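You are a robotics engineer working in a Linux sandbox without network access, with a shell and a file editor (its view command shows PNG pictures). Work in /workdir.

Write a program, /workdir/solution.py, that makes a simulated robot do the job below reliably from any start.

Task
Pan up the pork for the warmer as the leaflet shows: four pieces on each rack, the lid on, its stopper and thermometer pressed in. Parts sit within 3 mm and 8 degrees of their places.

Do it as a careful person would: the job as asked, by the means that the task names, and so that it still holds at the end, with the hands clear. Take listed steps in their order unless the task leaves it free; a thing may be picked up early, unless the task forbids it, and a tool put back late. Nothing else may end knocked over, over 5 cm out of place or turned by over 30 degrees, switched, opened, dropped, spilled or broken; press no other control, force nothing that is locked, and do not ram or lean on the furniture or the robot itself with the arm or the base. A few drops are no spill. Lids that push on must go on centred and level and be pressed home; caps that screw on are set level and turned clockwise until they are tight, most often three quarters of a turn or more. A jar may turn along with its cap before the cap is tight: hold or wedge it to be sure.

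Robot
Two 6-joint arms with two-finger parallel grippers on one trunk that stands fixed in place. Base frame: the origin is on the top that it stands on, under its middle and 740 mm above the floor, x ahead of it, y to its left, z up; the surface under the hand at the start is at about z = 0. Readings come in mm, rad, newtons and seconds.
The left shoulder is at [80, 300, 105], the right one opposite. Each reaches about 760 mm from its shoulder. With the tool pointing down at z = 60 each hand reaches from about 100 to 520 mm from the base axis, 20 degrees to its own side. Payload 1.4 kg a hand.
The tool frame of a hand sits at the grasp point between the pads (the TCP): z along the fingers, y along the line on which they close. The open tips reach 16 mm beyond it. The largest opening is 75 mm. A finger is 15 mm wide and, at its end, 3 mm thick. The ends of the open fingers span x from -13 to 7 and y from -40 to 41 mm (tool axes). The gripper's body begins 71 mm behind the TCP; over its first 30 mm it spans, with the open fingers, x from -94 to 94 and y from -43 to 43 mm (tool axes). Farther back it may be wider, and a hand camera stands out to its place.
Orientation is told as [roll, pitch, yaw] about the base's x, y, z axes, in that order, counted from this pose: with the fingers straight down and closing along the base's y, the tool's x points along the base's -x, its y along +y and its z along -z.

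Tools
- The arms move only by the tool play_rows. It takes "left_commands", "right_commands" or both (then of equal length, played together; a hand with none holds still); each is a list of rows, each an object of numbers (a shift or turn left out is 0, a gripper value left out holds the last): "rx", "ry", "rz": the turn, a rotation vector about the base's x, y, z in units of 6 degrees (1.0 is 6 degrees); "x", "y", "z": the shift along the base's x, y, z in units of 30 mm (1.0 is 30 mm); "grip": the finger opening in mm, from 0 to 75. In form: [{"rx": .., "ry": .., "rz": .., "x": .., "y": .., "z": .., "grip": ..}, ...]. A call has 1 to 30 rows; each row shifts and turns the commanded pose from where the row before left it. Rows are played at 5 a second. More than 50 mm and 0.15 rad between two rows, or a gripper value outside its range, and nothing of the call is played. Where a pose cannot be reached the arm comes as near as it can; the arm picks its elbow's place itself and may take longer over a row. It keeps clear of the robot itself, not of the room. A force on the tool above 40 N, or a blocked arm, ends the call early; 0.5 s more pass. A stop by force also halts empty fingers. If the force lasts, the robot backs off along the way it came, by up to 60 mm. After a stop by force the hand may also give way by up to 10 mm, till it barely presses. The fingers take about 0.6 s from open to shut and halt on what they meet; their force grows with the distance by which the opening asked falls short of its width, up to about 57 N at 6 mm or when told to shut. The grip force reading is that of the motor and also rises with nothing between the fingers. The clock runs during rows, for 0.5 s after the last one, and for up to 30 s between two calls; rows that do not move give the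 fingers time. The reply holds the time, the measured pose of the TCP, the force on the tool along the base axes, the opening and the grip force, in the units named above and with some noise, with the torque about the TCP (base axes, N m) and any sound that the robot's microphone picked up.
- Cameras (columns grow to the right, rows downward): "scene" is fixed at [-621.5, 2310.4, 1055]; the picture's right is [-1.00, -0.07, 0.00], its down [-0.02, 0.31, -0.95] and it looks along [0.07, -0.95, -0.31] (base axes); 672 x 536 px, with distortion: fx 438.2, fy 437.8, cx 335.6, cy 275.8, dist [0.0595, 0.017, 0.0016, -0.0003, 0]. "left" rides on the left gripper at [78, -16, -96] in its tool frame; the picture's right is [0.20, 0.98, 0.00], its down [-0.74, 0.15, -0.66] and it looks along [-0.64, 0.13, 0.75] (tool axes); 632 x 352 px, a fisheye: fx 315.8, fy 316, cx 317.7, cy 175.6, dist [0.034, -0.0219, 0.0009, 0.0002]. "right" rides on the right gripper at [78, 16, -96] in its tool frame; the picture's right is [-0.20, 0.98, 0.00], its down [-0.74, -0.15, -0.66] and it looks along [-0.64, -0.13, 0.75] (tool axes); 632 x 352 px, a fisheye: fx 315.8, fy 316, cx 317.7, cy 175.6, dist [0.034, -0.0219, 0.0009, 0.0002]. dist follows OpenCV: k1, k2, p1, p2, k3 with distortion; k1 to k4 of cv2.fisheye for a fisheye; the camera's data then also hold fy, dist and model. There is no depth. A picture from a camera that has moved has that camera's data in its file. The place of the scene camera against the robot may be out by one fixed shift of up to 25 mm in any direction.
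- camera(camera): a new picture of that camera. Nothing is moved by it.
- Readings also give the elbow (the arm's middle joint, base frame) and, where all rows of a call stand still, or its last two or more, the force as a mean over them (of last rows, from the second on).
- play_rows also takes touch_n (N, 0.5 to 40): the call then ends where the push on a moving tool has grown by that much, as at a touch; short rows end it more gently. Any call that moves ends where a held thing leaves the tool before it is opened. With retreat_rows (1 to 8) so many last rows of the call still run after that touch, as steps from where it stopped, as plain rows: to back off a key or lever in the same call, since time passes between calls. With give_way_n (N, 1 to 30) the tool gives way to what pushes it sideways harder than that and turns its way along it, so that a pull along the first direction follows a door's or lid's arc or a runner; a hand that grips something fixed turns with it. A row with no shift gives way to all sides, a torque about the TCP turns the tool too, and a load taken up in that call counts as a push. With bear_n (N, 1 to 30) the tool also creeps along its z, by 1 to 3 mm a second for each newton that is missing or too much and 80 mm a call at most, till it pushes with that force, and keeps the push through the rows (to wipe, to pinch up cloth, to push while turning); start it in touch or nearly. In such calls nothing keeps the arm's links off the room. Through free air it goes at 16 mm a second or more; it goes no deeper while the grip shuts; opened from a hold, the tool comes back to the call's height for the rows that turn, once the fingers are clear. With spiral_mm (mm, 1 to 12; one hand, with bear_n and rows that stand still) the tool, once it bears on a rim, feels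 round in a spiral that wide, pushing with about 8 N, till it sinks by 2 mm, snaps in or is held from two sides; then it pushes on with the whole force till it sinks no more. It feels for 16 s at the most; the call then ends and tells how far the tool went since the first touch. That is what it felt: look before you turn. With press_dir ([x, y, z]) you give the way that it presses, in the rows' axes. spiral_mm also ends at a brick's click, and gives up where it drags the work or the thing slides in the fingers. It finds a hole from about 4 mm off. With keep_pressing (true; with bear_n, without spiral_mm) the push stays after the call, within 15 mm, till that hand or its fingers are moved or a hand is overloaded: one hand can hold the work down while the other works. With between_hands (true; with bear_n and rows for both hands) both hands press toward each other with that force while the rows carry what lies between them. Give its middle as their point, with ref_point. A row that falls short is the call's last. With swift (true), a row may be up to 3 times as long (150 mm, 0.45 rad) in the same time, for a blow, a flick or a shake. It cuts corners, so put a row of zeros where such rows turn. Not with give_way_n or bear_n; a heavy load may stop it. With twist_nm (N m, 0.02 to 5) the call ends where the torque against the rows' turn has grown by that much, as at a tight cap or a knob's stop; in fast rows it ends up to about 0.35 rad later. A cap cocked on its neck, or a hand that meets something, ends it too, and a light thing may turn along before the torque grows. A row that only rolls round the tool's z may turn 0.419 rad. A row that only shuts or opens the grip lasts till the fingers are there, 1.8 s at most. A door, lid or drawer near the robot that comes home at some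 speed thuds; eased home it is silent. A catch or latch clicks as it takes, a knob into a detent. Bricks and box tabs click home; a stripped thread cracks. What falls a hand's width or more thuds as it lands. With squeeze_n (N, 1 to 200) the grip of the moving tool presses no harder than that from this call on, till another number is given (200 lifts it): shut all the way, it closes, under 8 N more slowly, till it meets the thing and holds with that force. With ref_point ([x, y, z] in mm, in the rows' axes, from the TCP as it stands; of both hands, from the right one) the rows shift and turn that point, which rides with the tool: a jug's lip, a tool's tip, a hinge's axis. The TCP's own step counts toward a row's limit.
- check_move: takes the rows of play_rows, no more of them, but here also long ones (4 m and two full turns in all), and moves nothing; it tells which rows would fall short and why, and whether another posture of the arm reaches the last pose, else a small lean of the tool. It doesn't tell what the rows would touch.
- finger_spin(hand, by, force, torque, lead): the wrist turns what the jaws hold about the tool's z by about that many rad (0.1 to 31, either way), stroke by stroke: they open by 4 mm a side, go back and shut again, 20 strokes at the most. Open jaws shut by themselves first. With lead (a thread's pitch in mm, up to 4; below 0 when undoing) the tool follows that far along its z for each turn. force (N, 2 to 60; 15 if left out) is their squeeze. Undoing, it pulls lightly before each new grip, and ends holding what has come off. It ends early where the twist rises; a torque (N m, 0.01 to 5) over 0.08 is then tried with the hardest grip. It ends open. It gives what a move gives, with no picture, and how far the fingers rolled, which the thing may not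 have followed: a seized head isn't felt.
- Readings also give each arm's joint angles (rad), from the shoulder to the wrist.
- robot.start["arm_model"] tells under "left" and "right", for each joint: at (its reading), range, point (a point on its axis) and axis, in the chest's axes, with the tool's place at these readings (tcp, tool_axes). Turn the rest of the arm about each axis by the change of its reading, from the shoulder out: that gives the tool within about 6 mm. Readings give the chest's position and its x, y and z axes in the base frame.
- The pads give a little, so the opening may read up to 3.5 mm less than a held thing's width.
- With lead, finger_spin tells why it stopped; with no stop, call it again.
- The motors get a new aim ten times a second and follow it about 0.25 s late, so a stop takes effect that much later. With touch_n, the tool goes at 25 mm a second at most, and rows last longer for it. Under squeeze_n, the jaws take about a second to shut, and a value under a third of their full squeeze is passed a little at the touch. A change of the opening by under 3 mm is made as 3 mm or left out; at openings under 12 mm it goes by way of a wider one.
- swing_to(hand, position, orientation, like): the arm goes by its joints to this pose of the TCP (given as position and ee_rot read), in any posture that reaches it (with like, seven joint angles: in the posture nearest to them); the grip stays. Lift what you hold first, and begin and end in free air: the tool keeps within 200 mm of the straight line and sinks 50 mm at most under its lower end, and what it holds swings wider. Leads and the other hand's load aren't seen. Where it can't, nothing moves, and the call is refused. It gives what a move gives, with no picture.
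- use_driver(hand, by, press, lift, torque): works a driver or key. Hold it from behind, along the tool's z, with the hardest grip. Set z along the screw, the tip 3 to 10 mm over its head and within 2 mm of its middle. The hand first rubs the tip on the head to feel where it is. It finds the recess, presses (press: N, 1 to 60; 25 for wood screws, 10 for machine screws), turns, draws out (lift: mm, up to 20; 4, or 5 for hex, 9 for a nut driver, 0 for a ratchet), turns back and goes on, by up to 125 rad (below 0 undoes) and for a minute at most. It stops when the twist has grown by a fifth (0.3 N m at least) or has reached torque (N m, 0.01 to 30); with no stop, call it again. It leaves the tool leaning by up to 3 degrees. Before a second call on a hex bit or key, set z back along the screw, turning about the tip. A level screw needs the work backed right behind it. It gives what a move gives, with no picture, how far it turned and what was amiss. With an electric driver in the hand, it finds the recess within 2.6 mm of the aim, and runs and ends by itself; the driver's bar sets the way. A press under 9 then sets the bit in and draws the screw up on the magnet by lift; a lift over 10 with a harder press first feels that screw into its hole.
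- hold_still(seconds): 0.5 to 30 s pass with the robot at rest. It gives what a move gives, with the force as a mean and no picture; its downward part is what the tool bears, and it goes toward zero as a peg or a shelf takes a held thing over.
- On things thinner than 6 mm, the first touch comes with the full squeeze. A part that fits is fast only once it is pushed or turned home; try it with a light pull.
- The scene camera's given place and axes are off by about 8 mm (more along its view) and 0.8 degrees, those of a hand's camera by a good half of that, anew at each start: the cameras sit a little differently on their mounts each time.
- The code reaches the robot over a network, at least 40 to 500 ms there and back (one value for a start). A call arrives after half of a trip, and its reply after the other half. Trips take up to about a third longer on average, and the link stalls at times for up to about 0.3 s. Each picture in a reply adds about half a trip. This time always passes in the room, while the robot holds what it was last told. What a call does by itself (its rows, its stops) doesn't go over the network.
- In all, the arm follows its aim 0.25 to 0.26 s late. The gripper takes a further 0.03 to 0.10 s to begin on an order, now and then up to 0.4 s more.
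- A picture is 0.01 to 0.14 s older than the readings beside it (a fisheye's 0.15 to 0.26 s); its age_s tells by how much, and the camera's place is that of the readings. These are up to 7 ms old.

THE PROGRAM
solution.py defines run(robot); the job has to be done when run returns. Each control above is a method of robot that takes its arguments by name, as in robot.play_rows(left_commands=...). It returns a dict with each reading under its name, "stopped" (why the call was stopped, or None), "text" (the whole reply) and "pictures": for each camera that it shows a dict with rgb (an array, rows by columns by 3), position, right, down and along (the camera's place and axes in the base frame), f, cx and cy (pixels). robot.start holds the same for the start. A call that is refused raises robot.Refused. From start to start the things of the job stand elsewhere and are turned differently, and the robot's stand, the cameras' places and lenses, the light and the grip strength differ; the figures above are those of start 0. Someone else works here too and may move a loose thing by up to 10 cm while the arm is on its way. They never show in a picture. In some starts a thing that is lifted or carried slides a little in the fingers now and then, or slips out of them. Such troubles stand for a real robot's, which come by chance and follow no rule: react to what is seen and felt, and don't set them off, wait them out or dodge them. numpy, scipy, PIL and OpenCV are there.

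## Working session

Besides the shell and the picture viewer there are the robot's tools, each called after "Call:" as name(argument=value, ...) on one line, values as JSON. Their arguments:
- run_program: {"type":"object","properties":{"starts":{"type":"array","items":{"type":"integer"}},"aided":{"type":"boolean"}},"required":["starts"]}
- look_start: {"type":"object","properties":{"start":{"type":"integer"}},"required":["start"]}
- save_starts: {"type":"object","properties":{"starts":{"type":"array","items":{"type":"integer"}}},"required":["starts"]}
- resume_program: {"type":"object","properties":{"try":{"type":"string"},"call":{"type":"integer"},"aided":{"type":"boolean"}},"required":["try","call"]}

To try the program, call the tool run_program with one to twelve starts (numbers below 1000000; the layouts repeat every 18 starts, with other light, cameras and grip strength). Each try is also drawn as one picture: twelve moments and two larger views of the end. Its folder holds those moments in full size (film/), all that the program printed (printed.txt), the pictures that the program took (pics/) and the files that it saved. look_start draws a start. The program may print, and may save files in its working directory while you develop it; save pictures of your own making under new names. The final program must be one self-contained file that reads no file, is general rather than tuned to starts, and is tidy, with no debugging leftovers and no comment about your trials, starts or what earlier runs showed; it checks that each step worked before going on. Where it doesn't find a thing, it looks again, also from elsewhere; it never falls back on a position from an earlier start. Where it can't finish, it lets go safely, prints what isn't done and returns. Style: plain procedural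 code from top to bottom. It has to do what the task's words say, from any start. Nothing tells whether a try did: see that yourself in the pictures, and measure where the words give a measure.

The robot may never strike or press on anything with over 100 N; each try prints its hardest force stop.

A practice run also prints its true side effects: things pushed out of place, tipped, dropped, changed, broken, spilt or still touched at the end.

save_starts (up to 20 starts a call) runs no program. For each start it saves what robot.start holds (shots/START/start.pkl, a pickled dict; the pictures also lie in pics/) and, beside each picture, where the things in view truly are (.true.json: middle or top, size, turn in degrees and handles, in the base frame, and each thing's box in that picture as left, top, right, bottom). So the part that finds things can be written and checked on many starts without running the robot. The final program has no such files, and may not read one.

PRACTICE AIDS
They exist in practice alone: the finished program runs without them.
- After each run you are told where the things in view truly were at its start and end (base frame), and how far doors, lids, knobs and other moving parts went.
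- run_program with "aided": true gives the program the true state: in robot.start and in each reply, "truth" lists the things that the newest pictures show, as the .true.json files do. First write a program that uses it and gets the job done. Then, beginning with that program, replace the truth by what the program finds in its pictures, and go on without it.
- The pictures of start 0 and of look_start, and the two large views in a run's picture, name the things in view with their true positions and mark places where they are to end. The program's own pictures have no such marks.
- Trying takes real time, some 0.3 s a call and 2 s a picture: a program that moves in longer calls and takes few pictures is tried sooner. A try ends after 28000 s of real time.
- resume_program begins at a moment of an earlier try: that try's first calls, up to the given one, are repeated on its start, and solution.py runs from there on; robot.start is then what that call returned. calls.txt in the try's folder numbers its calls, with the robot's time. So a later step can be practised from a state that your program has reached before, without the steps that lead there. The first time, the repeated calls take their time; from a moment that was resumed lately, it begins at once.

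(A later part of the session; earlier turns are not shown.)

```bash
cd /workdir; cat src/c_fit.py src/e_filter.py
```

```text
# ------------------------------------------------------------------ fitting a model to a picture

NEAR = np.array([5, 5, 7, 2 * DEG, 2 * DEG, 3 * DEG])


def carry_edges(pose, edges):
    directions = edges[:, 3:12].reshape(-1, 3, 3) @ pose[:3, :3].T
    return np.hstack([carry(pose, edges[:, :3]), directions.reshape(-1, 9), edges[:, 12:]])


def edges_of(kind, pose, camera):
    """The model's edges in the table frame, with the outline that its round bodies show to this camera."""
    return carry_edges(pose, np.vstack([kind.edges] + outline(kind, (inverse(pose) @ camera)[:3, 3])))


def outline(kind, eye):
    """Edge samples round the union of the model's convex bodies, as seen from eye."""
    ahead = unit(-eye)
    across = unit(np.cross(ahead, np.eye(3)[np.argmin(np.abs(ahead))]))
    plane = np.stack([across, np.cross(ahead, across)], 1)
    rims = []
    for body in kind.bodies:
        depths = (body - eye) @ ahead / length(eye)
        flat = np.float32((body - eye) @ plane / depths[:, None])
        order = cv2.convexHull(flat, returnPoints=False)[:, 0]
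        order = np.r_[order, order[0]]
        rims.append((flat[order], depths[order]))
    parts = []
    for flat, depths in rims:
        part = strip(flat @ plane.T, kind.spacing, bright=0 if kind.channel == GREY else -1, up=ahead, channel=kind.channel)
        ends = np.r_[0, np.cumsum(length(np.diff(flat, axis=0)))]
        depth = np.interp((np.arange(len(part)) + 0.5) * ends[-1] / len(part), ends, depths)
        clear = np.ones(len(part), bool)
        for other, _ in rims:
            if other is not flat:
                clear &= [cv2.pointPolygonTest(other, point, True) < -0.3 for point in (part[:, :3] @ plane).tolist()]
        part[:, :3] = eye + (part[:, :3] - eye) * depth[:, None]
        parts.append(part[clear])
    return parts


def sample(image, pixels):
    flat = np.float32(pixels).reshape(len(pixels), -1, 2)
    return cv2.remap(image, flat, None, cv2.INTER_LINEAR, borderMode=cv2.BORDER_REPLICATE).reshape(pixels.shape[:-1])


def in_picture(view, points):
    """Which points lie in the part of the picture that the fingers leave free."""
    pixels = project(carry(inverse(view.camera), points))
    inside = np.all((pixels > 0) & (pixels < [WIDTH - 1, HEIGHT - 1]), -1)
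    columns, rows = np.moveaxis(np.where(inside[..., None], pixels, 0).round().astype(int), -1, 0)
    return inside & view.free[rows, columns]


def facing(view, edges):
    back = unit(view.camera[:3, 3] - edges[:, :3])
    return (np.sum(back * edges[:, 9:12], 1) >= 0) & (length(np.cross(back, edges[:, 3:6])) > 0.2)


def in_sight(view, edges, screens=(), backdrops=()):
    """Which edge samples face the camera, lie in the picture, are behind no screen and before no backdrop."""
    back = view.camera[:3, 3] - edges[:, :3]
    seen = facing(view, edges) & in_picture(view, edges[:, :3]) & (length(back) > 45)
    for solids, steps in ((screens, np.r_[0, np.geomspace(4, 260, 24)]), (backdrops, -np.arange(5, 200, 12))):
        if len(solids) and seen.any():
            steps = np.minimum(steps, length(back[seen])[:, None] - 30)
            rays = edges[seen, None, :3] + steps[..., None] * unit(back[seen])[:, None]
            seen[seen] = distance_to(solids, rays, 1).min(1) > 1
    return seen


def profiles(view, edges, centre, reach):
    """How strongly each edge shows at half-pixel steps across it, and how a change of pose moves it."""
    into_camera = inverse(view.camera)
    points = edges[:, :3]
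    pixels = project(carry(into_camera, points))
    slopes = np.stack([project(carry(into_camera, points + step)) - pixels for step in np.eye(3)], 1)
    along = unit(np.einsum("ni,nij->nj", edges[:, 3:6], slopes))
    across = along[:, ::-1] * [1, -1]
    gradient = np.einsum("nij,nj->ni", slopes, across)
    offsets = np.arange(-reach, reach + 0.1, 0.5)
    is_bar = edges[:, 12] > 0
    half_width = np.where(is_bar, np.maximum(length(gradient) * edges[:, 12], 0.9), 0)
    sides = np.stack([-half_width + 0.8, -half_width - 0.8, half_width + 0.8, half_width - 0.8], 1)
    spots = (pixels[:, None, None, None] + (sides[:, :, None] + offsets)[..., None, None] * across[:, None, None, None]
             + np.array([-1.5, 0, 1.5])[:, None] * along[:, None, None, None])
    values = np.zeros(spots.shape[:3])
    for channel in np.unique(edges[:, 13]).astype(int):
        chosen = edges[:, 13] == channel
        values[chosen] = sample(view.images[channel], spots[chosen]).mean(-1)
    rise, fall = values[:, 0] - values[:, 1], values[:, 3] - values[:, 2]
    sign = np.sign(np.sum(gradient * edges[:, 6:9], 1))[:, None]
    strength = np.where(is_bar[:, None], (rise + fall) / 2 - np.abs(rise - fall) / 4,
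                        np.where(sign == 0, np.abs(rise), rise * sign))
    return strength, np.hstack([gradient, np.cross(points - centre, gradient)])


def peaks(strength):
    """Offsets in pixels and weights of the local maxima of each profile."""
    before, here, after = strength[:, :-2], strength[:, 1:-1], strength[:, 2:]
    is_peak = (here >= before) & (here > after) & (here > 0.025)
    offsets = (np.arange(here.shape[1]) - (here.shape[1] - 1) / 2) / 2
    offsets = offsets + 0.25 * (before - after) / np.minimum(before - 2 * here + after, -1e-6)
    return np.where(is_peak, offsets, 0), np.where(is_peak, np.tanh(here / 0.12), 0)


def best_guess(strength, jacobian, spread):
    """The change of pose, drawn from its spread, that puts the most samples on edges."""
    random = np.random.default_rng(0)
    root, rows = np.linalg.cholesky(spread), np.arange(len(strength))
    response = np.float32(np.pad(np.tanh(np.maximum(strength, 0) / 0.15), ((0, 0), (1, 1))))
    middle = response.shape[1] // 2
    chosen = np.zeros((1, 6))
    for size, count in ((1.1, 1500), (0.45, 60), (0.2, 50), (0.08, 40)):
        smooth = cv2.GaussianBlur(response, (0, 1), max(size * middle / 16, 1), sigmaY=0.01)
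        draws = np.vstack([chosen, (chosen + size * random.normal(size=(count, len(chosen), 6))).reshape(-1, 6)])
        columns = np.clip(np.rint(2 * draws @ (jacobian @ root).T).astype(int) + middle, 0, 2 * middle)
        scores = smooth[rows, columns].mean(1) - 0.002 * length(draws) ** 2
        chosen = draws[np.argsort(-scores)[:10]]
    return root @ chosen[0]


def fit(view, kind, expected, spread, hidden_by=(), start=None):
    """Fit a model near its expected pose, or near start; gives the pose, its spread and how well it matched.

    score is the part of the visible edges that was found beyond chance, share the part that was visible.
    """
    pose, firmness = expected if start is None else start, np.linalg.inv(spread)
    for stage, width in enumerate((0, 1.5, 1.0, 0.7)):
        edges = edges_of(kind, pose, view.camera)
        if stage < 2 or kind.bodies:
            seen = in_sight(view, edges, *hidden_by)
        if seen.sum() < 12:
            return Record(pose=expected, score=0.0, share=0.0, surprise=0.0)
        share, edges = seen.sum() / max(facing(view, edges).sum(), seen.sum()), edges[seen]
        if stage == 0:
            jacobian = profiles(view, edges, pose[:3, 3], 0)[1]
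            near = spread if start is None else np.linalg.inv(firmness + np.diag(NEAR ** -2.0))
            reach = np.ceil(min(3 * np.percentile(np.sqrt(np.sum(jacobian @ near * jacobian, 1)), 80), 30))
            if reach > 3:
                pose = nudge(pose, best_guess(*profiles(view, edges, pose[:3, 3], reach), near))
            continue
        slack = np.hypot(1, kind.roughness * FOCAL[0] / np.median(length(edges[:, :3] - view.camera[:3, 3])))
        width *= slack
        reach = np.ceil(5 * width)
        strength, jacobian = profiles(view, edges, pose[:3, 3], reach)
        offsets, weights = peaks(strength)
        so_far, step = difference(pose, expected), np.zeros(6)
        for _ in range(4):
            belief = weights * np.exp(-0.5 * ((offsets - (jacobian @ step)[:, None]) / width) ** 2)
            total = belief.sum(1)
            trust = total / (total + 0.15) / slack ** 2
            target = np.sum(belief * offsets, 1) / (total + 1e-9)
            information = firmness + jacobian.T @ (jacobian * trust[:, None])
            step = np.linalg.solve(information, jacobian.T @ (trust * target) - firmness @ so_far)
        pose = nudge(pose, step)
    chance = min(weights.sum(1).mean() * 1.25 * width / (reach - 0.5), 0.8)
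    step = difference(pose, expected)
    return Record(pose=pose, spread=np.linalg.inv(information), step=step, surprise=step @ firmness @ step,
                  score=(belief.max(1).mean() - chance) / (1 - chance), share=share, edges=edges, found=belief.max(1))


def best_twin(view, kind, pose, hidden_by):
    """Of a pose and those in which the thing looks much the same, the move to the one that matches best, and its fit."""
    moves = [np.eye(4), *kind.twins]
    fits = [fit(view, kind, pose @ move, np.diag(NEAR / 5) ** 2, hidden_by) for move in moves]
    return max(zip(moves, fits), key=lambda pair: pair[1].score * pair[1].share ** 0.1)


# ------------------------------------------------------------------ the estimate of arms and things

# An arm's errors: joint offsets, joint give per N m, a drift that fades with posture, and its mount.
OFFSETS, GIVE, DRIFT, BASE = slice(0, 6), slice(6, 12), slice(12, 18), slice(18, 24)
USUAL_ERRORS = np.r_[np.r_[np.zeros(6), 0, 0.06, 0, 0.15, 0.75, 0, np.zeros(6)] * DEG, 2.8, 0, -1, 0, -0.87 * DEG, 0]
ERROR_SIZES = np.r_[np.r_[0.6, 0.6, 0.7, 2.7, 1.8, 2.7, 0.001, 0.03, 0.03, 0.2, 0.25, 0.3,
                          0.1, 0.08, 0.1, 0.15, 0.15, 0.15] * DEG, 11, 4, 4, np.array([0.3, 0.55, 0.1]) * DEG]
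BACKLASH = np.array([0.14, 0, 0, 0, 0.04, 0.04]) * DEG
MOUNT_SIZES = np.array([6, 5, 6, 0.5 * DEG, 0.5 * DEG, 0.5 * DEG])


def new_world(robot):
    arms = {hand: Record(hand=hand, errors=USUAL_ERRORS.copy(), slot=slice(24 * index, 24 * index + 24),
                         camera=camera_mount(hand), mount_spread=np.diag(MOUNT_SIZES ** 2), mounted=False, held=None,
                         joints=np.zeros(6), last_look=np.zeros(6), slack=np.zeros(6), failures=[])
            for index, hand in enumerate(SIDE)}
    world = Record(robot=robot, arms=arms, things=[], spread=np.diag(np.tile(ERROR_SIZES, 2) ** 2),
                   unexplored=[], random=np.random.default_rng(0))
    note(world, robot.start)
    return world


def note(world, reply):
    """Take in the readings of a reply."""
    world.clock = reply["clock"]
    for hand, arm in world.arms.items():
        joints = np.delete(reply[hand + "_joint angles"], 2)
        arm.slack = np.clip(arm.slack - (joints - arm.joints), -BACKLASH, BACKLASH)
        arm.joints, arm.opening = joints, reply[hand + "_grip_width"]
        if arm.held:
            move(world, arm.held, tool_pose(arm) @ arm.held.grip)
    return reply


def riders(world, thing):
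    """The things that have been put on or into this one."""
    direct = [other for other in world.things if other.place and other.place.parent is thing]
    return direct + [rider for other in direct for rider in riders(world, other)]


def move(world, thing, pose):
    """Give a thing a new pose; what it carries goes along."""
    change = pose @ inverse(thing.pose)
    for moved in [thing, *riders(world, thing)]:
        moved.pose = change @ moved.pose


def joint_errors(arm, joints, load=None):
    load = (arm.held.kind.mass if arm.held else 0.0) if load is None else load
    return arm.errors[OFFSETS] + arm.errors[DRIFT] + arm.errors[GIVE] * weight_torques(arm.hand, links(arm.hand, joints), load)


def mount_error(arm):
    return nudge(mount(arm.hand), arm.errors[BASE]) @ inverse(mount(arm.hand))


def true_links(arm, joints):
    """Where the links truly are at these joint readings."""
    return mount_error(arm) @ links(arm.hand, joints + joint_errors(arm, joints))


def tool_pose(arm):
    return true_links(arm, arm.joints + arm.slack)[6]


def joints_for(arm, tool):
    """The joint readings at which the tool truly has this pose."""
    joints = solve_joints(arm.hand, inverse(mount_error(arm)) @ tool)
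    return joints - joint_errors(arm, joints)


def turned_spread(pose, sizes):
    """The spread in table axes of errors whose sizes are given along the pose's heading."""
    axes = np.kron(np.eye(2), turn(2, heading(pose))[:3, :3])
    return axes @ np.diag(np.square(sizes)) @ axes.T


def add_thing(world, kind):
    count = len(world.spread)
    world.spread = np.pad(world.spread, (0, 6))
    world.things.append(Record(kind=kind, slot=slice(count, count + 6), pose=None, place=None, seen=False, checked=False,
                               handled=False, covered=False, snapped=False, corrections=0,
                               odds=np.float64(ROLLS == 0), outline_odds=1.0, lay=np.full(3, np.inf)))
    return world.things[-1]


def forget(world, thing, pose, sizes):
    """Start a thing's estimate anew at this pose."""
    thing.pose, thing.checked = pose, False
    world.spread[thing.slot] = world.spread[:, thing.slot] = 0
    world.spread[thing.slot, thing.slot] = turned_spread(pose, sizes)


def loosen(world, thing, sizes):
    world.spread[thing.slot, thing.slot] += turned_spread(thing.pose, sizes)


def solids(things):
    return [(thing.pose, thing.kind.slabs) for thing in things if thing.pose is not None]


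def blinds(world, thing):
    """The solids that may hide a thing, and those against which its outline would not show."""
    others = [other for other in world.things if other is not thing]
    return (solids(other for other in others if other.kind.opaque),
            solids(other for other in others if other.kind.channel == thing.kind.channel != GREY))


def aim(world, view):
    """Bring a view's camera pose up to date; the drift of other postures is forgotten on the way."""
    arm = view.arm
    kept = np.exp(-length(view.joints - arm.last_look) / 1.2)
    arm.last_look = view.joints
    arm.errors[DRIFT] *= kept
    index = np.arange(arm.slot.start, arm.slot.stop)[DRIFT]
    world.spread[index] *= kept
    world.spread[:, index] *= kept
    world.spread[index, index] += (1 - kept ** 2) * ERROR_SIZES[DRIFT] ** 2
    view.camera = true_links(arm, view.joints)[6] @ arm.camera


def arm_effect(world, arm, joints, point):
    """How the errors of the estimate shift and turn a point that rides with the hand."""
    frames = true_links(arm, joints)
    axes = joint_axes(arm.hand, frames)
    by_joint = np.hstack([np.cross(axes, point - frames[:6, :3, 3]), axes]).T
    by_mount = np.eye(6)
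    by_mount[:3, 3:] = np.cross(np.eye(3), point - mount(arm.hand)[:3, 3]).T
    effect = np.zeros((6, len(world.spread)))
    effect[:, arm.slot] = np.hstack([by_joint, by_joint * weight_torques(arm.hand, frames), by_joint, by_mount])
    return effect


def is_exact(kind):
    """Whether a model is so true to its thing that any view of it tells where it is."""
    return kind.roughness < 1


def fit_noise(kind, ray):
    """What a fit to one picture may be off by, for the model is not exact; most of it along the ray."""
    span = length(kind.slabs[:, 3:5] + kind.slabs[:, 6:7]).max()
    error = kind.roughness / 1.5 + length(ray) / 1500
    noise = np.diag(np.square([error] * 3 + [2 * error / span] * 2 + [error / span]))
    noise[:3, :3] += np.outer(ray, ray) * (error / span) ** 2
    return noise


def absorb(world, effect, spread, step, new_spread):
    """Kalman update: a quantity that was expected with this spread has moved by step and has new_spread."""
    gain = np.linalg.solve(spread, effect @ world.spread).T
    change = gain @ step
    world.spread -= gain @ (spread - new_spread) @ gain.T
    world.spread = (world.spread + world.spread.T) / 2
    for arm in world.arms.values():
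        arm.errors = arm.errors + change[arm.slot]
    for thing in world.things:
        if thing.pose is not None:
            thing.pose = nudge(thing.pose, change[thing.slot])


def examine(world, view, thing, start=None):
    """Fit a thing where it is expected."""
    aim(world, view)
    centre = thing.pose[:3, 3]
    effect = -arm_effect(world, view.arm, view.joints, centre)
    effect[:, thing.slot] = np.eye(6)
    spread = effect @ world.spread @ effect.T + fit_noise(thing.kind, centre - view.camera[:3, 3])
    found = fit(view, thing.kind, thing.pose, spread, blinds(world, thing), start)
    found.good = found.score > thing.kind.needed and found.share > 0.15 and found.surprise < 28
    found.effect, found.prior = effect, spread
    return found


def observe(world, view, thing, start=None):
    """Fit a thing where it is expected and, if it is there, learn from the fit."""
    found = examine(world, view, thing, start)
    if found.good:
        absorb(world, found.effect, found.prior, found.step, found.spread)
    return found


def measure_pork(world, view, thing):
    """Fit the box that all pieces fill, whatever their shape, to the sides of one and to its end under the camera."""
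    aim(world, view)
    grid = ground((0, 0), 64, 18, 0.5)[:, 68:-68]
    meat = sample(view.images[MEAT], project(carry(inverse(view.camera) @ thing.pose, grid))) > 0.5
    labels = cv2.connectedComponents(cv2.morphologyEx(np.uint8(meat), cv2.MORPH_OPEN, np.ones((5, 5))))[1]
    spots = grid[labels == np.bincount(labels[labels > 0], minlength=2).argmax()][:, :2]
    if len(spots) < 100:
        return
    note_outline(thing, spots)
    eye = (inverse(thing.pose) @ view.camera)[:3, 3]
    end = np.array([np.sign(eye[0]), 0])
    centre = (spots.min(0) + spots.max(0)) / 2 + end * (np.ptp(spots, axis=0) - PORK_BOX) / 2
    parallax = 6 * (eye[:2] - end * PORK_BOX / 2) / eye[2]
    excess = np.maximum(np.abs(np.ptp(spots, axis=0) - PORK_BOX) - (3, 1), 0)
    effect = -arm_effect(world, view.arm, view.joints, thing.pose[:3, 3])
    effect[:, thing.slot] = np.eye(6)
    effect = thing.pose[:3, :2].T @ effect[:3]
    spread = effect @ world.spread @ effect.T + np.diag(0.8 ** 2 + parallax ** 2 + (excess / 2) ** 2 + (excess / 3) ** 4)
    absorb(world, effect, spread, centre, np.zeros((2, 2)))


def remember(world):
    return world.spread.copy(), [(item, vars(item).copy()) for item in [*world.arms.values(), *world.things]]


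def recall(world, memory):
    world.spread = memory[0].copy()
    for item, fields in memory[1]:
        vars(item).update(fields)


# ------------------------------------------------------------------ pictures

FINGER = np.array([(6.7, 0, 16), (6.7, 2.6, 16), (-5.5, 0, 16), (-5.5, 2.6, 16),
                   (6.7, 0, -10.4), (6.7, 7.5, -10.4), (-27, 0, -10.4), (-27, 7.5, -10.4),
                   (6.7, 2, -53.3), (6.7, 25.5, -53.3), (-64, 2, -53.3), (-64, 25.5, -53.3),
                   (6.7, 2, -72), (6.7, 25.5, -72), (-64, 2, -72), (-64, 25.5, -72)])


def free_pixels(arm):
    """The part of the picture that the gripper does not cover."""
    free = np.ones((HEIGHT, WIDTH), np.uint8)
    parts = [FINGER[rows] * [1, side, 1] + [0, side * arm.opening / 2, 0]
             for side in (1, -1) for rows in (slice(0, 8), slice(4, 16))]
    shares = np.linspace(0, 1, 5)[:, None, None, None]
    for corners in parts + [loop(45, 48, 0, -60, -38)[::7], loop(45, 48, 0, -75, -38)[::7]]:
        dense = (shares * corners + (1 - shares) * corners[:, None]).reshape(-1, 3)
        cv2.fillConvexPoly(free, cv2.convexHull(project(carry(inverse(arm.camera), dense)).astype(np.int32)), 0)
    return cv2.erode(free, np.ones((9, 9)), borderValue=0) > 0


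def blur(image, sigma):
    return cv2.GaussianBlur(np.float32(image), (0, 0), sigma)


def spread_out(image, size):
    return cv2.dilate(image, np.ones((size, size)))


def channels(rgb):
    """Local contrast, three cuts of a redness that is blind to grey, brass and colour cast, and a mottle without glints."""
    grey, smooth = blur(rgb.mean(2), 0.5) + 12, blur(rgb, 0.7)
    redness = np.log(smooth + 12) @ np.float32([1, -1.6, 0.6])
    cast = np.median(redness[np.abs(redness - np.percentile(redness[::5], 30)) < 0.1])
    redness -= cast
    meat = blur(cv2.medianBlur(4 * np.clip(redness, 0.08, 0.24), 5), 0.7)
    red = np.maximum(smooth @ np.float32([np.exp(-cast), -1.6, 0.6]), 0)
    red *= spread_out(np.clip(4 * redness - 1.4, 0, 1), 9) / np.maximum(blur(spread_out(red, 15), 5), 15)
    mottle = np.log(np.maximum(rgb @ np.array([1, 0, -0.7]), 0) + 15)
    return [grey / blur(grey, 12), meat, red, np.clip(-3 * redness, 0.1, 0.7), blur(mottle, 1.5) - blur(mottle, 10)]


def take_view(world, arm):
    rgb = world.robot.camera(camera=arm.hand)["pictures"][arm.hand]["rgb"]
    view = Record(arm=arm, joints=arm.joints + arm.slack, free=free_pixels(arm), images=channels(rgb))
    aim(world, view)
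    return view


def find_camera_mount(arm, view):
    """Correct the camera's place on the hand from the edges of the open fingers."""
    edges = []
    for side in (1, -1):
        corners = FINGER * [1, side, 1] + [0, side * arm.opening / 2, 0]
        far_edge = [(-5.6, side * arm.opening / 2, 15.3), (-48, side * (arm.opening / 2 + 2.2), -34.6)]
        edges += [strip(corners[[0, 1, 5, 9]], 2, bright=-side, up=(1, 0, 0)), strip(far_edge, 3, bright=side, up=(1, 0, 0))]
    on_hand = Record(camera=arm.camera, images=view.images, free=np.indices((HEIGHT, WIDTH))[0] < 295)
    starts = [None] if arm.mounted else [shift(*arm.camera[:3, :3] @ step) for step in product((-6, 6), (-6, 6), (-20, -10, 0, 10, 20))]
    found = max((fit(on_hand, model("fingers", [], edges), np.eye(4), arm.mount_spread, start=start) for start in starts),
                key=lambda found: found.score)
    if found.score > 0.55 and found.surprise < 28:
        arm.camera, arm.mounted = inverse(found.pose) @ arm.camera, True
        arm.mount_spread = found.spread + np.diag((MOUNT_SIZES / 30) ** 2)
```

```bash
cd /workdir; cat src/f_find.py src/f_roll.py
```

```text
# ------------------------------------------------------------------ finding things

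WANTED = [PAN, GRATE, LOW_RACK, TALL_RACK, LID, HOLDER, LEAFLET] + [PORK] * 8 + [STOPPER, THERMOMETER]
SMALL = ("pork", "stopper", "thermometer")
ON_TABLE = np.array([60, 60, 0.3, 0.1 * DEG, 0.1 * DEG, 0.5])
ASLANT = np.array([60, 60, 8, 4 * DEG, 4 * DEG, 0.5])
BELLY = np.array(list(product(np.linspace(-44, 44, 23), (-12, 0, 12), [0])))
SLOPES = (turn(1, np.arange(-26, 27, 2)[:, None] * DEG) @ turn(0, np.arange(-12, 13, 4) * DEG)).reshape(-1, 4, 4)


def supports(world, thing):
    skipped = [thing] + [arm.held for arm in world.arms.values()]
    return solids(other for other in world.things if other not in skipped and other.kind in (GRATE, PAN, LID, LOW_RACK, TALL_RACK))


def doubt(world, thing, pose):
    """The sizes of the errors of a pose that a search has given; pork may lie aslant on an edge."""
    kind = thing.kind
    if kind is PORK:
        ends = carry(pose, np.array([(x, 0, 0) for x in np.linspace(-52, 52, 9)]))
        gaps = distance_to(supports(world, thing), ends, 5)
        level = gaps.max() < 3 or (gaps.min() > 5 and abs(pose[2, 3]) < 3)
        return np.array([12, 12, 2, 1 * DEG, 1 * DEG, 12 * DEG] if level else [12, 12, 4, 3 * DEG, 6 * DEG, 12 * DEG])
    if kind.name in SMALL:
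        return np.array([12, 12, 5, 2 * DEG, 2 * DEG, 0.01] if pose[2, 2] > 0.99 else [12, 12, 5, 4 * DEG, 4 * DEG, 15 * DEG])
    return ASLANT if thing.handled else ON_TABLE


def middle(kind, pose):
    return carry(pose, UP[None] * (kind.slabs[:, 2] + kind.slabs[:, 5]).max() / 2)[0]


def foot(kind, pose):
    """The point under a thing's origin that is level with its lowest part."""
    return np.r_[pose[:2, 3], carry(pose, np.vstack(kind.bodies))[:, 2].min() if len(kind.rests) > 1 else pose[2, 3]]


def onto_support(world, thing, pose, eye):
    """Slide a small thing along the line of sight until it stands on something."""
    if thing.kind.name not in SMALL:
        return pose
    ray, point = middle(thing.kind, pose) - eye, foot(thing.kind, pose)
    steps = (np.arange(150, -1, -3.0) - point[2])[:, None] / ray[2] * ray
    stands = np.r_[distance_to(supports(world, thing), point + steps[:-1], 1) < 1, True]
    return shift(*steps[stands.argmax()]) @ pose


def lying_like(rest, pose):
    """The pose at the spot and with the heading of pose that has the height and the tilt of rest."""
    return shift(*pose[:2, 3], rest[2, 3]) @ turn(2, heading(pose) - heading(rest)) @ shift(*-rest[:3, 3]) @ rest


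def at_rest(world, thing, pose):
    """Let a piece of pork tilt and sink until it lies as low as what is under it allows."""
    if thing.kind is not PORK:
        return pose
    flat, levels = lying_like(shift(), pose), np.arange(0, pose[2, 3] + 22, 1.0)
    gaps = distance_to(supports(world, thing), carry(flat, BELLY * [1, 1, 0])[:, None] + np.outer(levels, UP), 1)
    lifts = (np.where(gaps < 0.5, levels - gaps, 0).max(1) - carry(SLOPES, BELLY)[..., 2]).max(1)
    lowest = np.argmin(lifts + 5 * SLOPES[:, 2, 2])
    return shift(z=lifts[lowest]) @ flat @ SLOPES[lowest]


def sightings(world, view, things, centre, radius, floor=0.0):
    """Search one picture for things of these kinds; gives the fits that are worth a closer look."""
    aim(world, view)
    cache, results = {}, []
    for thing, rest in [(thing, rest) for thing in things for rest in thing.kind.rests]:
        kind, upright = thing.kind, rest is thing.kind.rests[0]
        for pose in search(view, kind, shift(z=floor) @ rest, centre, radius, 9 if kind is PORK else 3, cache):
            pose = at_rest(world, thing, onto_support(world, thing, pose, view.camera[:3, 3]))
            effect = arm_effect(world, view.arm, view.joints, pose[:3, 3])
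            spread = (effect @ world.spread @ effect.T + turned_spread(pose, doubt(world, thing, pose))
                      + fit_noise(kind, pose[:3, 3] - view.camera[:3, 3]))
            found = fit(view, kind, pose, spread, blinds(world, thing)[:1], pose if upright else None)
            if found.score < 0.6 * kind.needed or found.surprise > 20:
                continue
            if kind.twins:
                found = best_twin(view, kind, found.pose, blinds(world, thing)[:1])[1]
            score = found.score * (1 if upright else 0.85)
            if score > kind.needed and found.share > 0.35:
                results.append(Record(kind=kind, view=view, rest=pose, seen=inverse(view.camera) @ found.pose,
                                      quality=score * np.sqrt(found.share)))
    return sorted(results, key=lambda sighting: -sighting.quality)


def headed_like(pose, like):
    return pose @ turn(2, np.pi) if pose[:3, 0] @ like[:3, 0] < 0 else pose


def seen_pose(world, sighting):
    """Where a sighting puts its thing now."""
    aim(world, sighting.view)
    return sighting.view.camera @ sighting.seen


def adopt(world, thing, sighting):
    """Start a thing's estimate from a sighting, unless another thing is there."""
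    pose = seen_pose(world, sighting)
    others = solids(other for other in world.things if other is not thing and other.kind is not HOLDER)
    if distance_to(others, middle(thing.kind, pose)[None], 0)[0] < 0:
        return False
    rest = at_rest(world, thing, lying_like(sighting.rest, pose))
    forget(world, thing, rest, doubt(world, thing, rest))
    return observe(world, sighting.view, thing, pose).good


def agreement(world, views, thing):
    """Fit a thing in all views, nearest first; how much more speaks for its being there than against it."""
    ordered = sorted(views, key=lambda view: length(view.camera[:3, 3] - thing.pose[:3, 3]))
    fits = [observe(world, view, thing) for view in ordered if length(view.camera[:3, 3] - thing.pose[:3, 3]) < 680]
    return sum(found.share * (1 if found.good else -1) for found in fits)


def sight_table(world, views, things):
    """Search what each view shows of the table."""
    kinds = list({thing.kind.name: thing for thing in things}.values())
    results = []
    for view in views:
        ahead = view.camera[:3, 2] - 0.15 * view.camera[:3, 1]
        centre = view.camera[:3, 3] + ahead * min(view.camera[2, 3] / max(-ahead[2], 0.1), 500)
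        results += sightings(world, view, kinds, centre, 390)
    return sorted(results, key=lambda sighting: -sighting.quality)


def calibrate(world, landmarks, candidates):
    """Learn the arms' errors from sightings of the parts that can be told from a single picture."""
    left = candidates
    for _ in range(2):
        waiting, left = left, []
        for sighting in waiting:
            thing, memory = next(thing for thing in landmarks if thing.kind is sighting.kind), remember(world)
            if not (adopt(world, thing, sighting) if thing.pose is None
                    else observe(world, sighting.view, thing, headed_like(seen_pose(world, sighting), thing.pose)).good):
                recall(world, memory)
                left.append(sighting)
    for thing in landmarks:
        thing.pose = None
    world.spread *= 4


def identify(world, views, things, candidates):
    """Give each thing the best of the sightings that the other views bear out."""
    for thing in things:
        for sighting in [sighting for sighting in candidates if sighting.kind is thing.kind]:
            candidates.remove(sighting)
            memory = remember(world)
            if adopt(world, thing, sighting) and agreement(world, views, thing) > 0.5:
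                break
            recall(world, memory)


def choose_rest(world, views, thing):
    """A small part may have fallen over: of the ways in which it may lie, take the one that matches the views best."""
    kind, memory, outcomes = thing.kind, remember(world), []
    centre, eye = middle(kind, thing.pose), views[0].camera[:3, 3]
    for rest in [None, shift()] + [turn(2, yaw) @ rest for rest in kind.rests[1:] for yaw in np.arange(0, 360, 20) * DEG]:
        if rest is not None:
            pose = onto_support(world, thing, shift(*centre - middle(kind, rest)) @ rest, eye)
            forget(world, thing, pose, doubt(world, thing, pose) * [0.6, 0.6, 0.5, 1, 1, 1])
        for view in views:
            observe(world, view, thing)
        outcomes.append((sum(examine(world, view, thing).score for view in views) + 0.1 * (rest is None), remember(world)))
        recall(world, memory)
    recall(world, max(outcomes, key=lambda outcome: outcome[0])[1])


# ------------------------------------------------------------------ how a piece of pork is rolled

# A piece looks much the same in all of its rests, so each piece has odds for its roll about its length.
ROLLS = np.array([0, 41, -41, 88, -88, 124, -124, 180]) * DEG
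STEADINESS = np.array([8, 0.3, 0.3, 1, 1, 1, 1, 1])
AFTER_A_TUMBLE = np.array([0, 0.08, 0.08, 0.16, 0.16, 0.23, 0.23, 0.06])
WORTH_A_TEST = np.array([np.inf, 0.3, 0.3, 0.15, 0.15, 0.02, 0.02, 0.04])
WIDTH_BY_ROLL = np.array([0, 10, 20, 27, 48, 56, 68, 76]) * DEG, (41.0, 42.3, 43.7, 44.0, 43.0, 41.4, 40.4, 38.1)


def rolled(angle):
    return shift(z=PORK_AXIS) @ turn(0, angle) @ shift(z=-PORK_AXIS)


def likelihood(miss, sigma):
    return np.exp(-0.5 * (miss / sigma) ** 2)


def roll_odds(thing):
    odds = thing.odds * thing.outline_odds
    return odds / odds.sum()


def suspected_roll(thing):
    """The way, 1 or -1, in which a piece may well lie rolled; 0 if it is taken to be upright."""
    doubts = roll_odds(thing) / WORTH_A_TEST
    return np.sign(ROLLS[doubts.argmax()]) if doubts.max() > 1 else 0


def tumble(thing, chance):
    thing.odds = (1 - chance) * thing.odds / thing.odds.sum() + chance * AFTER_A_TUMBLE


def note_rest(world, thing):
    """A piece that is found at a new spot may have tumbled, above all if it has come off the grate."""
    if length(thing.pose[:3, 3] - thing.lay) > 20:
        grate = solids(other for other in world.things if other.kind is GRATE)
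        tumble(thing, 0.25 if distance_to(grate, thing.pose[None, :3, 3], 25)[0] > 25 else 0.02)
    thing.lay = thing.pose[:3, 3]


def note_outline(thing, spots):
    """Seen from above, the ends of a rolled piece bend toward its flat side."""
    x, y = (spots - spots.mean(0)).T
    bend = (y - x * (x @ y) / (x @ x)) @ x ** 2 / (x @ x)
    thing.outline_odds = likelihood(bend - 0.95 * np.sin(ROLLS), 0.6) + 0.01


def note_pinch(arm, thing):
    """A piece is a little wider or narrower between the fingers as it is rolled against them."""
    _, y, z = (inverse(thing.pose) @ tool_pose(arm))[:3, 1]
    widths = np.interp(np.arcsin(np.abs(np.sin(ROLLS - np.arctan2(z, y)))), *WIDTH_BY_ROLL)
    thing.odds = thing.odds * (likelihood(arm.opening - widths, 0.7) + 0.004)


def odds_after_tipping(odds, angle):
    """A piece that is let go rolls into a rest close by, a steady one above all."""
    chances = STEADINESS * likelihood((ROLLS[:, None] - angle - ROLLS + np.pi) % (2 * np.pi) - np.pi, 25 * DEG)
    return odds @ (chances / chances.sum(1, keepdims=True))
```

```bash
cd /workdir; cat src/g_space.py src/h_move.py
```

```text
# ------------------------------------------------------------------ free space

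WALL_X = 768.0
TABLE = (shift(), np.array([slab(1500, 1500, 0, -500, 0)]))
WALL = (shift(WALL_X), np.array([slab(500, 1500, 0, 0, 1500, 500)]))
FIXTURES = [(shift(), np.array([slab(55, 55, 55, 0, 110), slab(32, 32, 32, 0, 900)]))]
FIXTURES += [(mount(hand), np.array([slab(100, 36, 0, -105, -98), slab(40, 40, 40, -105, 35), slab(85, 85, 85, -30, 45)])) for hand in SIDE]
UPPER_ARM_BALLS = [(1, 0, 0, z, 36) for z in (70, 105, 140, 175, 210)]
ARM_BALLS = ([(2, 0, 0, 0, 42)] + [(2, -60, 0, z, 34) for z in (45, 95, 145, 195, 245)]
             + [(3, 0, 0, 37, 36), (4, 0, 0, 0, 36), (5, 0, 0, 42, 32)])
LEVERS = np.array([400, 400, 350, 230, 190, 130])
MARGIN_ON_THE_WAY, BENT_ELBOW = 18.0, 0.75


def hand_balls(arm, opening):
    """Balls that fill the gripper and its camera, as rows of link, x, y, z and radius."""
    balls = [(x, y, -86, 16) for x in (-9, -32, -55, -78) for y in (-27, 0, 27)] + [(25, 0, -105, 18), (55, 0, -112, 18)]
    balls += [(*carry(arm.camera, np.array([[x, y, -12]]))[0], 13) for x in (-9, 9) for y in (-9, 9)]
    for z in (14.5, 10, 5, 0, -6, -13, -21, -30, -40, -51, -63):
        back, radius = (np.interp(-z, (-16, 10.4, 53.3), values) for values in ((-5.5, -27, -64), (1.3, 3.8, 12.7)))
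        count = round((6.7 - back) / max(2 * radius, 5) + 0.5)
        balls += [(x, side * (opening / 2 + radius), z, radius) for side in (1, -1)
                  for x in np.linspace(back + radius, 6.7 - radius, count)]
    return np.insert(balls, 0, 6, axis=1)


def hull(kind):
    """Points on the edges of a thing's slabs."""
    spacing = np.clip(kind.slabs[:, 3:5].max() / 6, 8, 18)
    return np.vstack([strip(loop(half_x + corner, half_y + corner, corner, z + side * half_z, x, y), spacing)[:, :3]
                      for x, y, z, half_x, half_y, half_z, corner, _ in kind.slabs for side in (-1, 1)])


def placed_balls(frames, balls):
    balls = np.array(balls, float)
    frames = frames[..., balls[:, 0].astype(int), :3, :]
    return np.einsum("...ij,...j->...i", frames[..., :3], balls[:, 1:4]) + frames[..., 3], balls[:, 4]


def obstacles(world, skip=None):
    return [TABLE, WALL] + FIXTURES + solids(thing for thing in world.things if thing is not skip) + world.unexplored


def other_arm(world, arm):
    return world.arms["left" if arm.hand == "right" else "right"]


def as_solid(arm):
    balls = UPPER_ARM_BALLS + ARM_BALLS + [(6, x, 0, z, 48) for x, z in ((-55, -75), (0, -75), (65, -100), (-10, -20))]
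    centres, radii = placed_balls(true_links(arm, arm.joints), balls)
    return shift(), np.array([slab(r, r, r, z - r, z + r, x, y) for (x, y, z), r in zip(centres, radii)])


def clearance(arm, joints, around, opening, load=None):
    """The gap that the arm, and the points of a load in its tool frame, leave at each of these postures."""
    balls = [ARM_BALLS, hand_balls(arm, opening)]
    if load is not None:
        balls.append(np.c_[np.full(len(load), 6), load, np.zeros(len(load))])
    gaps, beyond_robot = [], [solid for solid in around if not any(solid is fixture for fixture in FIXTURES)]
    for batch in np.array_split(joints, len(joints) // 100 + 1):
        frames = true_links(arm, batch)
        centres, radii = placed_balls(frames, np.vstack(balls))
        gap = distance_to(around, centres, 62)
        own, own_radii = placed_balls(frames, UPPER_ARM_BALLS)
        hand = slice(len(ARM_BALLS), None)
        gap[:, hand] = np.minimum(gap[:, hand], (length(centres[:, hand, None] - own[:, None]) - own_radii).min(-1))
        gaps.append(np.hstack([gap - radii, distance_to(beyond_robot, own, 62) - own_radii]).min(-1))
    return np.concatenate(gaps)


def like_failures(arm, tools):
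    """How much these poses of the tool resemble those in which something went wrong."""
    return sum(np.exp(-np.sum(((tools - failed)[..., :3, :] / [0.4, 0.4, 0.4, 100]) ** 2, (-2, -1))) for failed in arm.failures)


def load_of(arm):
    return carry(arm.held.grip, hull(arm.held.kind)) if arm.held else None


def route(world, arm, goal, opening):
    """Postures from the present one to goal whose straight connections are free and keep a load level."""
    around = obstacles(world, arm.held) + [as_solid(other_arm(world, arm))]
    ends, load, opening = np.array([arm.joints, goal]), load_of(arm), max(opening, arm.opening)
    end_gaps = clearance(arm, ends, around, opening, load) - 1.5

    def tilts(joints):
        return np.arccos(np.clip((links(arm.hand, joints)[:, 6] @ arm.held.grip)[:, 2, 2], -1, 1))

    def free(joints):
        needed = np.minimum((end_gaps + 0.08 * length((joints[:, None] - ends) * LEVERS)).min(1), MARGIN_ON_THE_WAY)
        level = tilts(joints) < tilts(ends).max() + leeway * arm.held.kind.sway if arm.held else True
        return level & (clearance(arm, joints, around, opening, load) > needed)

    def connected(first, second):
        return free(np.linspace(first, second, int(length((second - first) * LEVERS) / 12) + 2)).all()

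    for leeway, count, power in ((1, 400, 1), (1, 2000, 2), (2, 2000, 2), (3, 2000, 2)):
        if connected(*ends):
            return ends
        shares = np.clip(world.random.uniform(-0.3, 1.3, (count, 1)), 0, 1)
        strays = world.random.normal((0, -0.2, -0.1, 0, 0, 0), 0.35, (count, 6)) * world.random.uniform(0.2, 1.3, (count, 1))
        vias = ends[0] + shares * (ends[1] - ends[0]) + strays
        vias = vias[(joint_room(vias) > 0.08) & (vias[:, 2] > min(BENT_ELBOW, *ends[:, 2]))]
        nodes = np.vstack([ends, vias[free(vias)][:90 * power]])
        costs, checked = (length((nodes[:, None] - nodes) * LEVERS) + 80) ** power, set()
        while len(checked) < 300:
            totals, previous = dijkstra(costs, indices=1, return_predecessors=True)
            if np.isinf(totals[0]):
                break
            path = [0]
            while path[-1] != 1:
                path.append(previous[path[-1]])
            for edge in set(zip(path, path[1:])) - checked:
                checked.add(edge)
                if not connected(*nodes[list(edge)]):
                    costs[edge] = costs[edge[::-1]] = np.inf
                    break
            else:
                return nodes[path]
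    raise Setback("no free way for the " + arm.hand + " arm")


# ------------------------------------------------------------------ moves

ROW_KEYS, ROW_UNIT = ("x", "y", "z", "rx", "ry", "rz"), np.array([30, 30, 30, 6 * DEG, 6 * DEG, 6 * DEG])
PARKED = np.array([-1.3, -0.3, 1.5, 1.4, 1.57, 0.0])
STIFFNESS = np.array([80, 80, 80, 10, 10, 10])


def send(world, arm, steps, opening=None, **options):
    """Play up to 30 shifts and turns of the tool."""
    grip = {} if opening is None else {"grip": float(opening)}
    rows = [dict(zip(ROW_KEYS, (step / ROW_UNIT).tolist()), **grip) for step in steps]
    try:
        return note(world, world.robot.play_rows(**{arm.hand + "_commands": rows}, **options))
    except world.robot.Refused as refusal:
        raise Setback(f"a move was refused: {refusal}") from refusal


def shortfall(reply):
    return max(map(float, re.findall(r"short by ([\d.]+) mm", reply["text"])), default=0.0)


def has_grip(arm):
    return max(arm.family.width - 5, 2) < arm.opening < arm.family.width + 6


def play(world, arm, steps, opening=None, **options):
    """Play shifts and turns of the tool; any stop is a setback."""
    for first in range(0, len(steps), 30):
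        reply = send(world, arm, steps[first:first + 30], opening, **options)
        if reply["stopped"]:
            raise Setback(f"the {arm.hand} arm was stopped: {reply['stopped']}")
        if arm.held and not has_grip(arm):
            raise Setback(f"the {arm.held.kind.name} has slipped")
        if shortfall(reply) > 6:
            raise Setback(f"the {arm.hand} arm fell short of its goal")


def weight(arm):
    return 9.81 * arm.held.kind.mass if arm.held else 0.0


def braced(arm, joints, push=0.0):
    """The angles to command so that the soft joints stay at these under the load and a push straight down."""
    frames = true_links(arm, joints)
    per_newton = (weight_torques(arm.hand, frames, 1 / 9.81) - weight_torques(arm.hand, frames)) / STIFFNESS
    return joints + np.multiply(push - weight(arm), per_newton)


def steps_through(arm, postures):
    tools = links(arm.hand, postures)[:, 6]
    return [difference(after, before) for before, after in zip(tools, tools[1:])]


def eased(rows):
    """Shares of a way at the ends of at least this many rows, of which the first and the last are short."""
    sizes = np.r_[0, 0.5, np.ones(max(int(np.ceil(rows)) - 1, 0)), 0.5]
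    return np.cumsum(sizes) / sizes.sum()


def travel(world, arm, goal, opening=None):
    """Go to a posture by a free way."""
    if joint_room(goal) < 0:
        raise Setback(f"out of the {arm.hand} arm's reach")
    for _ in range(2):
        postures = braced(arm, route(world, arm, goal, opening or 0))
        pace, steps = (32, 0.1) if arm.held else (46, 0.14), []
        for start, end in zip(postures, postures[1:]):
            shares = np.linspace(0, 1, 40)
            bits = np.reshape(steps_through(arm, start + np.outer(shares, end - start)), (-1, 2, 3))
            rows = np.r_[0, np.cumsum((length(bits) / pace).max(1))]
            steps += steps_through(arm, start + np.outer(np.interp(eased(rows[-1]) * rows[-1], rows, shares), end - start))
        play(world, arm, steps + [np.zeros(6)], opening)
        if length(steps_through(arm, np.array([arm.joints, goal]))[0][:3]) < 20:
            break


def step_to(arm, tool):
    """The shift and turn to command so that the tool truly gets to this pose."""
    joints = joints_for(arm, tool) - arm.slack
    if joint_room(joints) < -0.03:
        raise Setback(f"out of the {arm.hand} arm's reach")
    return steps_through(arm, braced(arm, np.array([arm.joints, joints])))[0]


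def slide(world, arm, tool, pace=15.0, **options):
    """Move the tool straight to a pose, by pace mm a row; gives the step that was commanded."""
    step = step_to(arm, tool)
    shares = np.diff(eased(max(length(step[:3]) / pace, length(step[3:]) / 0.06)))
    play(world, arm, np.r_[shares, 0][:, None] * step, **options)
    return step


def settle(world, arm, tool, within=0.6):
    """Take out what friction and sag have left of a move; false, and eased off again, if something is in the way."""
    lag = np.zeros(6)
    for allowed in within * np.linspace(1, 2.6, 10):
        if length(step_to(arm, tool) * [1, 1, 0.5, 40, 40, 40]) < allowed:
            break
        slide(world, arm, tool)
        lag += step_to(arm, tool)
        if length(lag[:3]) > 11:
            play(world, arm, [-lag / 3] * 3)
            return False
    return True


def grip(world, arm, opening, squeeze=200):
    play(world, arm, [np.zeros(6)], opening, squeeze_n=squeeze)


def take_weight(world, arm):
    """Brace the arm for the thing that it has just gripped, without moving the tool."""
    play(world, arm, steps_through(arm, braced(arm, arm.joints, np.linspace(weight(arm), 0, 3)[:, None])) + [np.zeros(6)])


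def can_be_commanded(arm, postures, opening):
    """Which postures the robot accepts as an aim: those within its joints' ranges and clear of its own body."""
    return (joint_room(postures) > 0) & (clearance(arm, postures, FIXTURES, opening) > 6)


def press(world, arm, most):
    """Push straight down, harder and harder, and ease off again; true if something snapped home."""
    postures, snapped, done = braced(arm, arm.joints, np.arange(0, most + 1, 2)[:, None]), False, 0
    last = np.r_[can_be_commanded(arm, postures, arm.opening), False].argmin() - 1
    while not snapped and done < last:
        reply = send(world, arm, steps_through(arm, postures[done:min(done + 2, last) + 1]) + [np.zeros(6)])
        snapped = "snap" in reply["text"]
        if reply["stopped"]:
            return snapped
        if shortfall(reply) > 3:
            break
        done = min(done + 2, last)
    play(world, arm, steps_through(arm, postures[np.r_[done:0:-2, 0]]) + [np.zeros(6)])
    return snapped


def make_room(world, arm):
    """Get the other arm out of this one's way."""
    other = other_arm(world, arm)
    if length((other.joints - PARKED) * LEVERS) > 40:
        travel(world, other, PARKED)
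```

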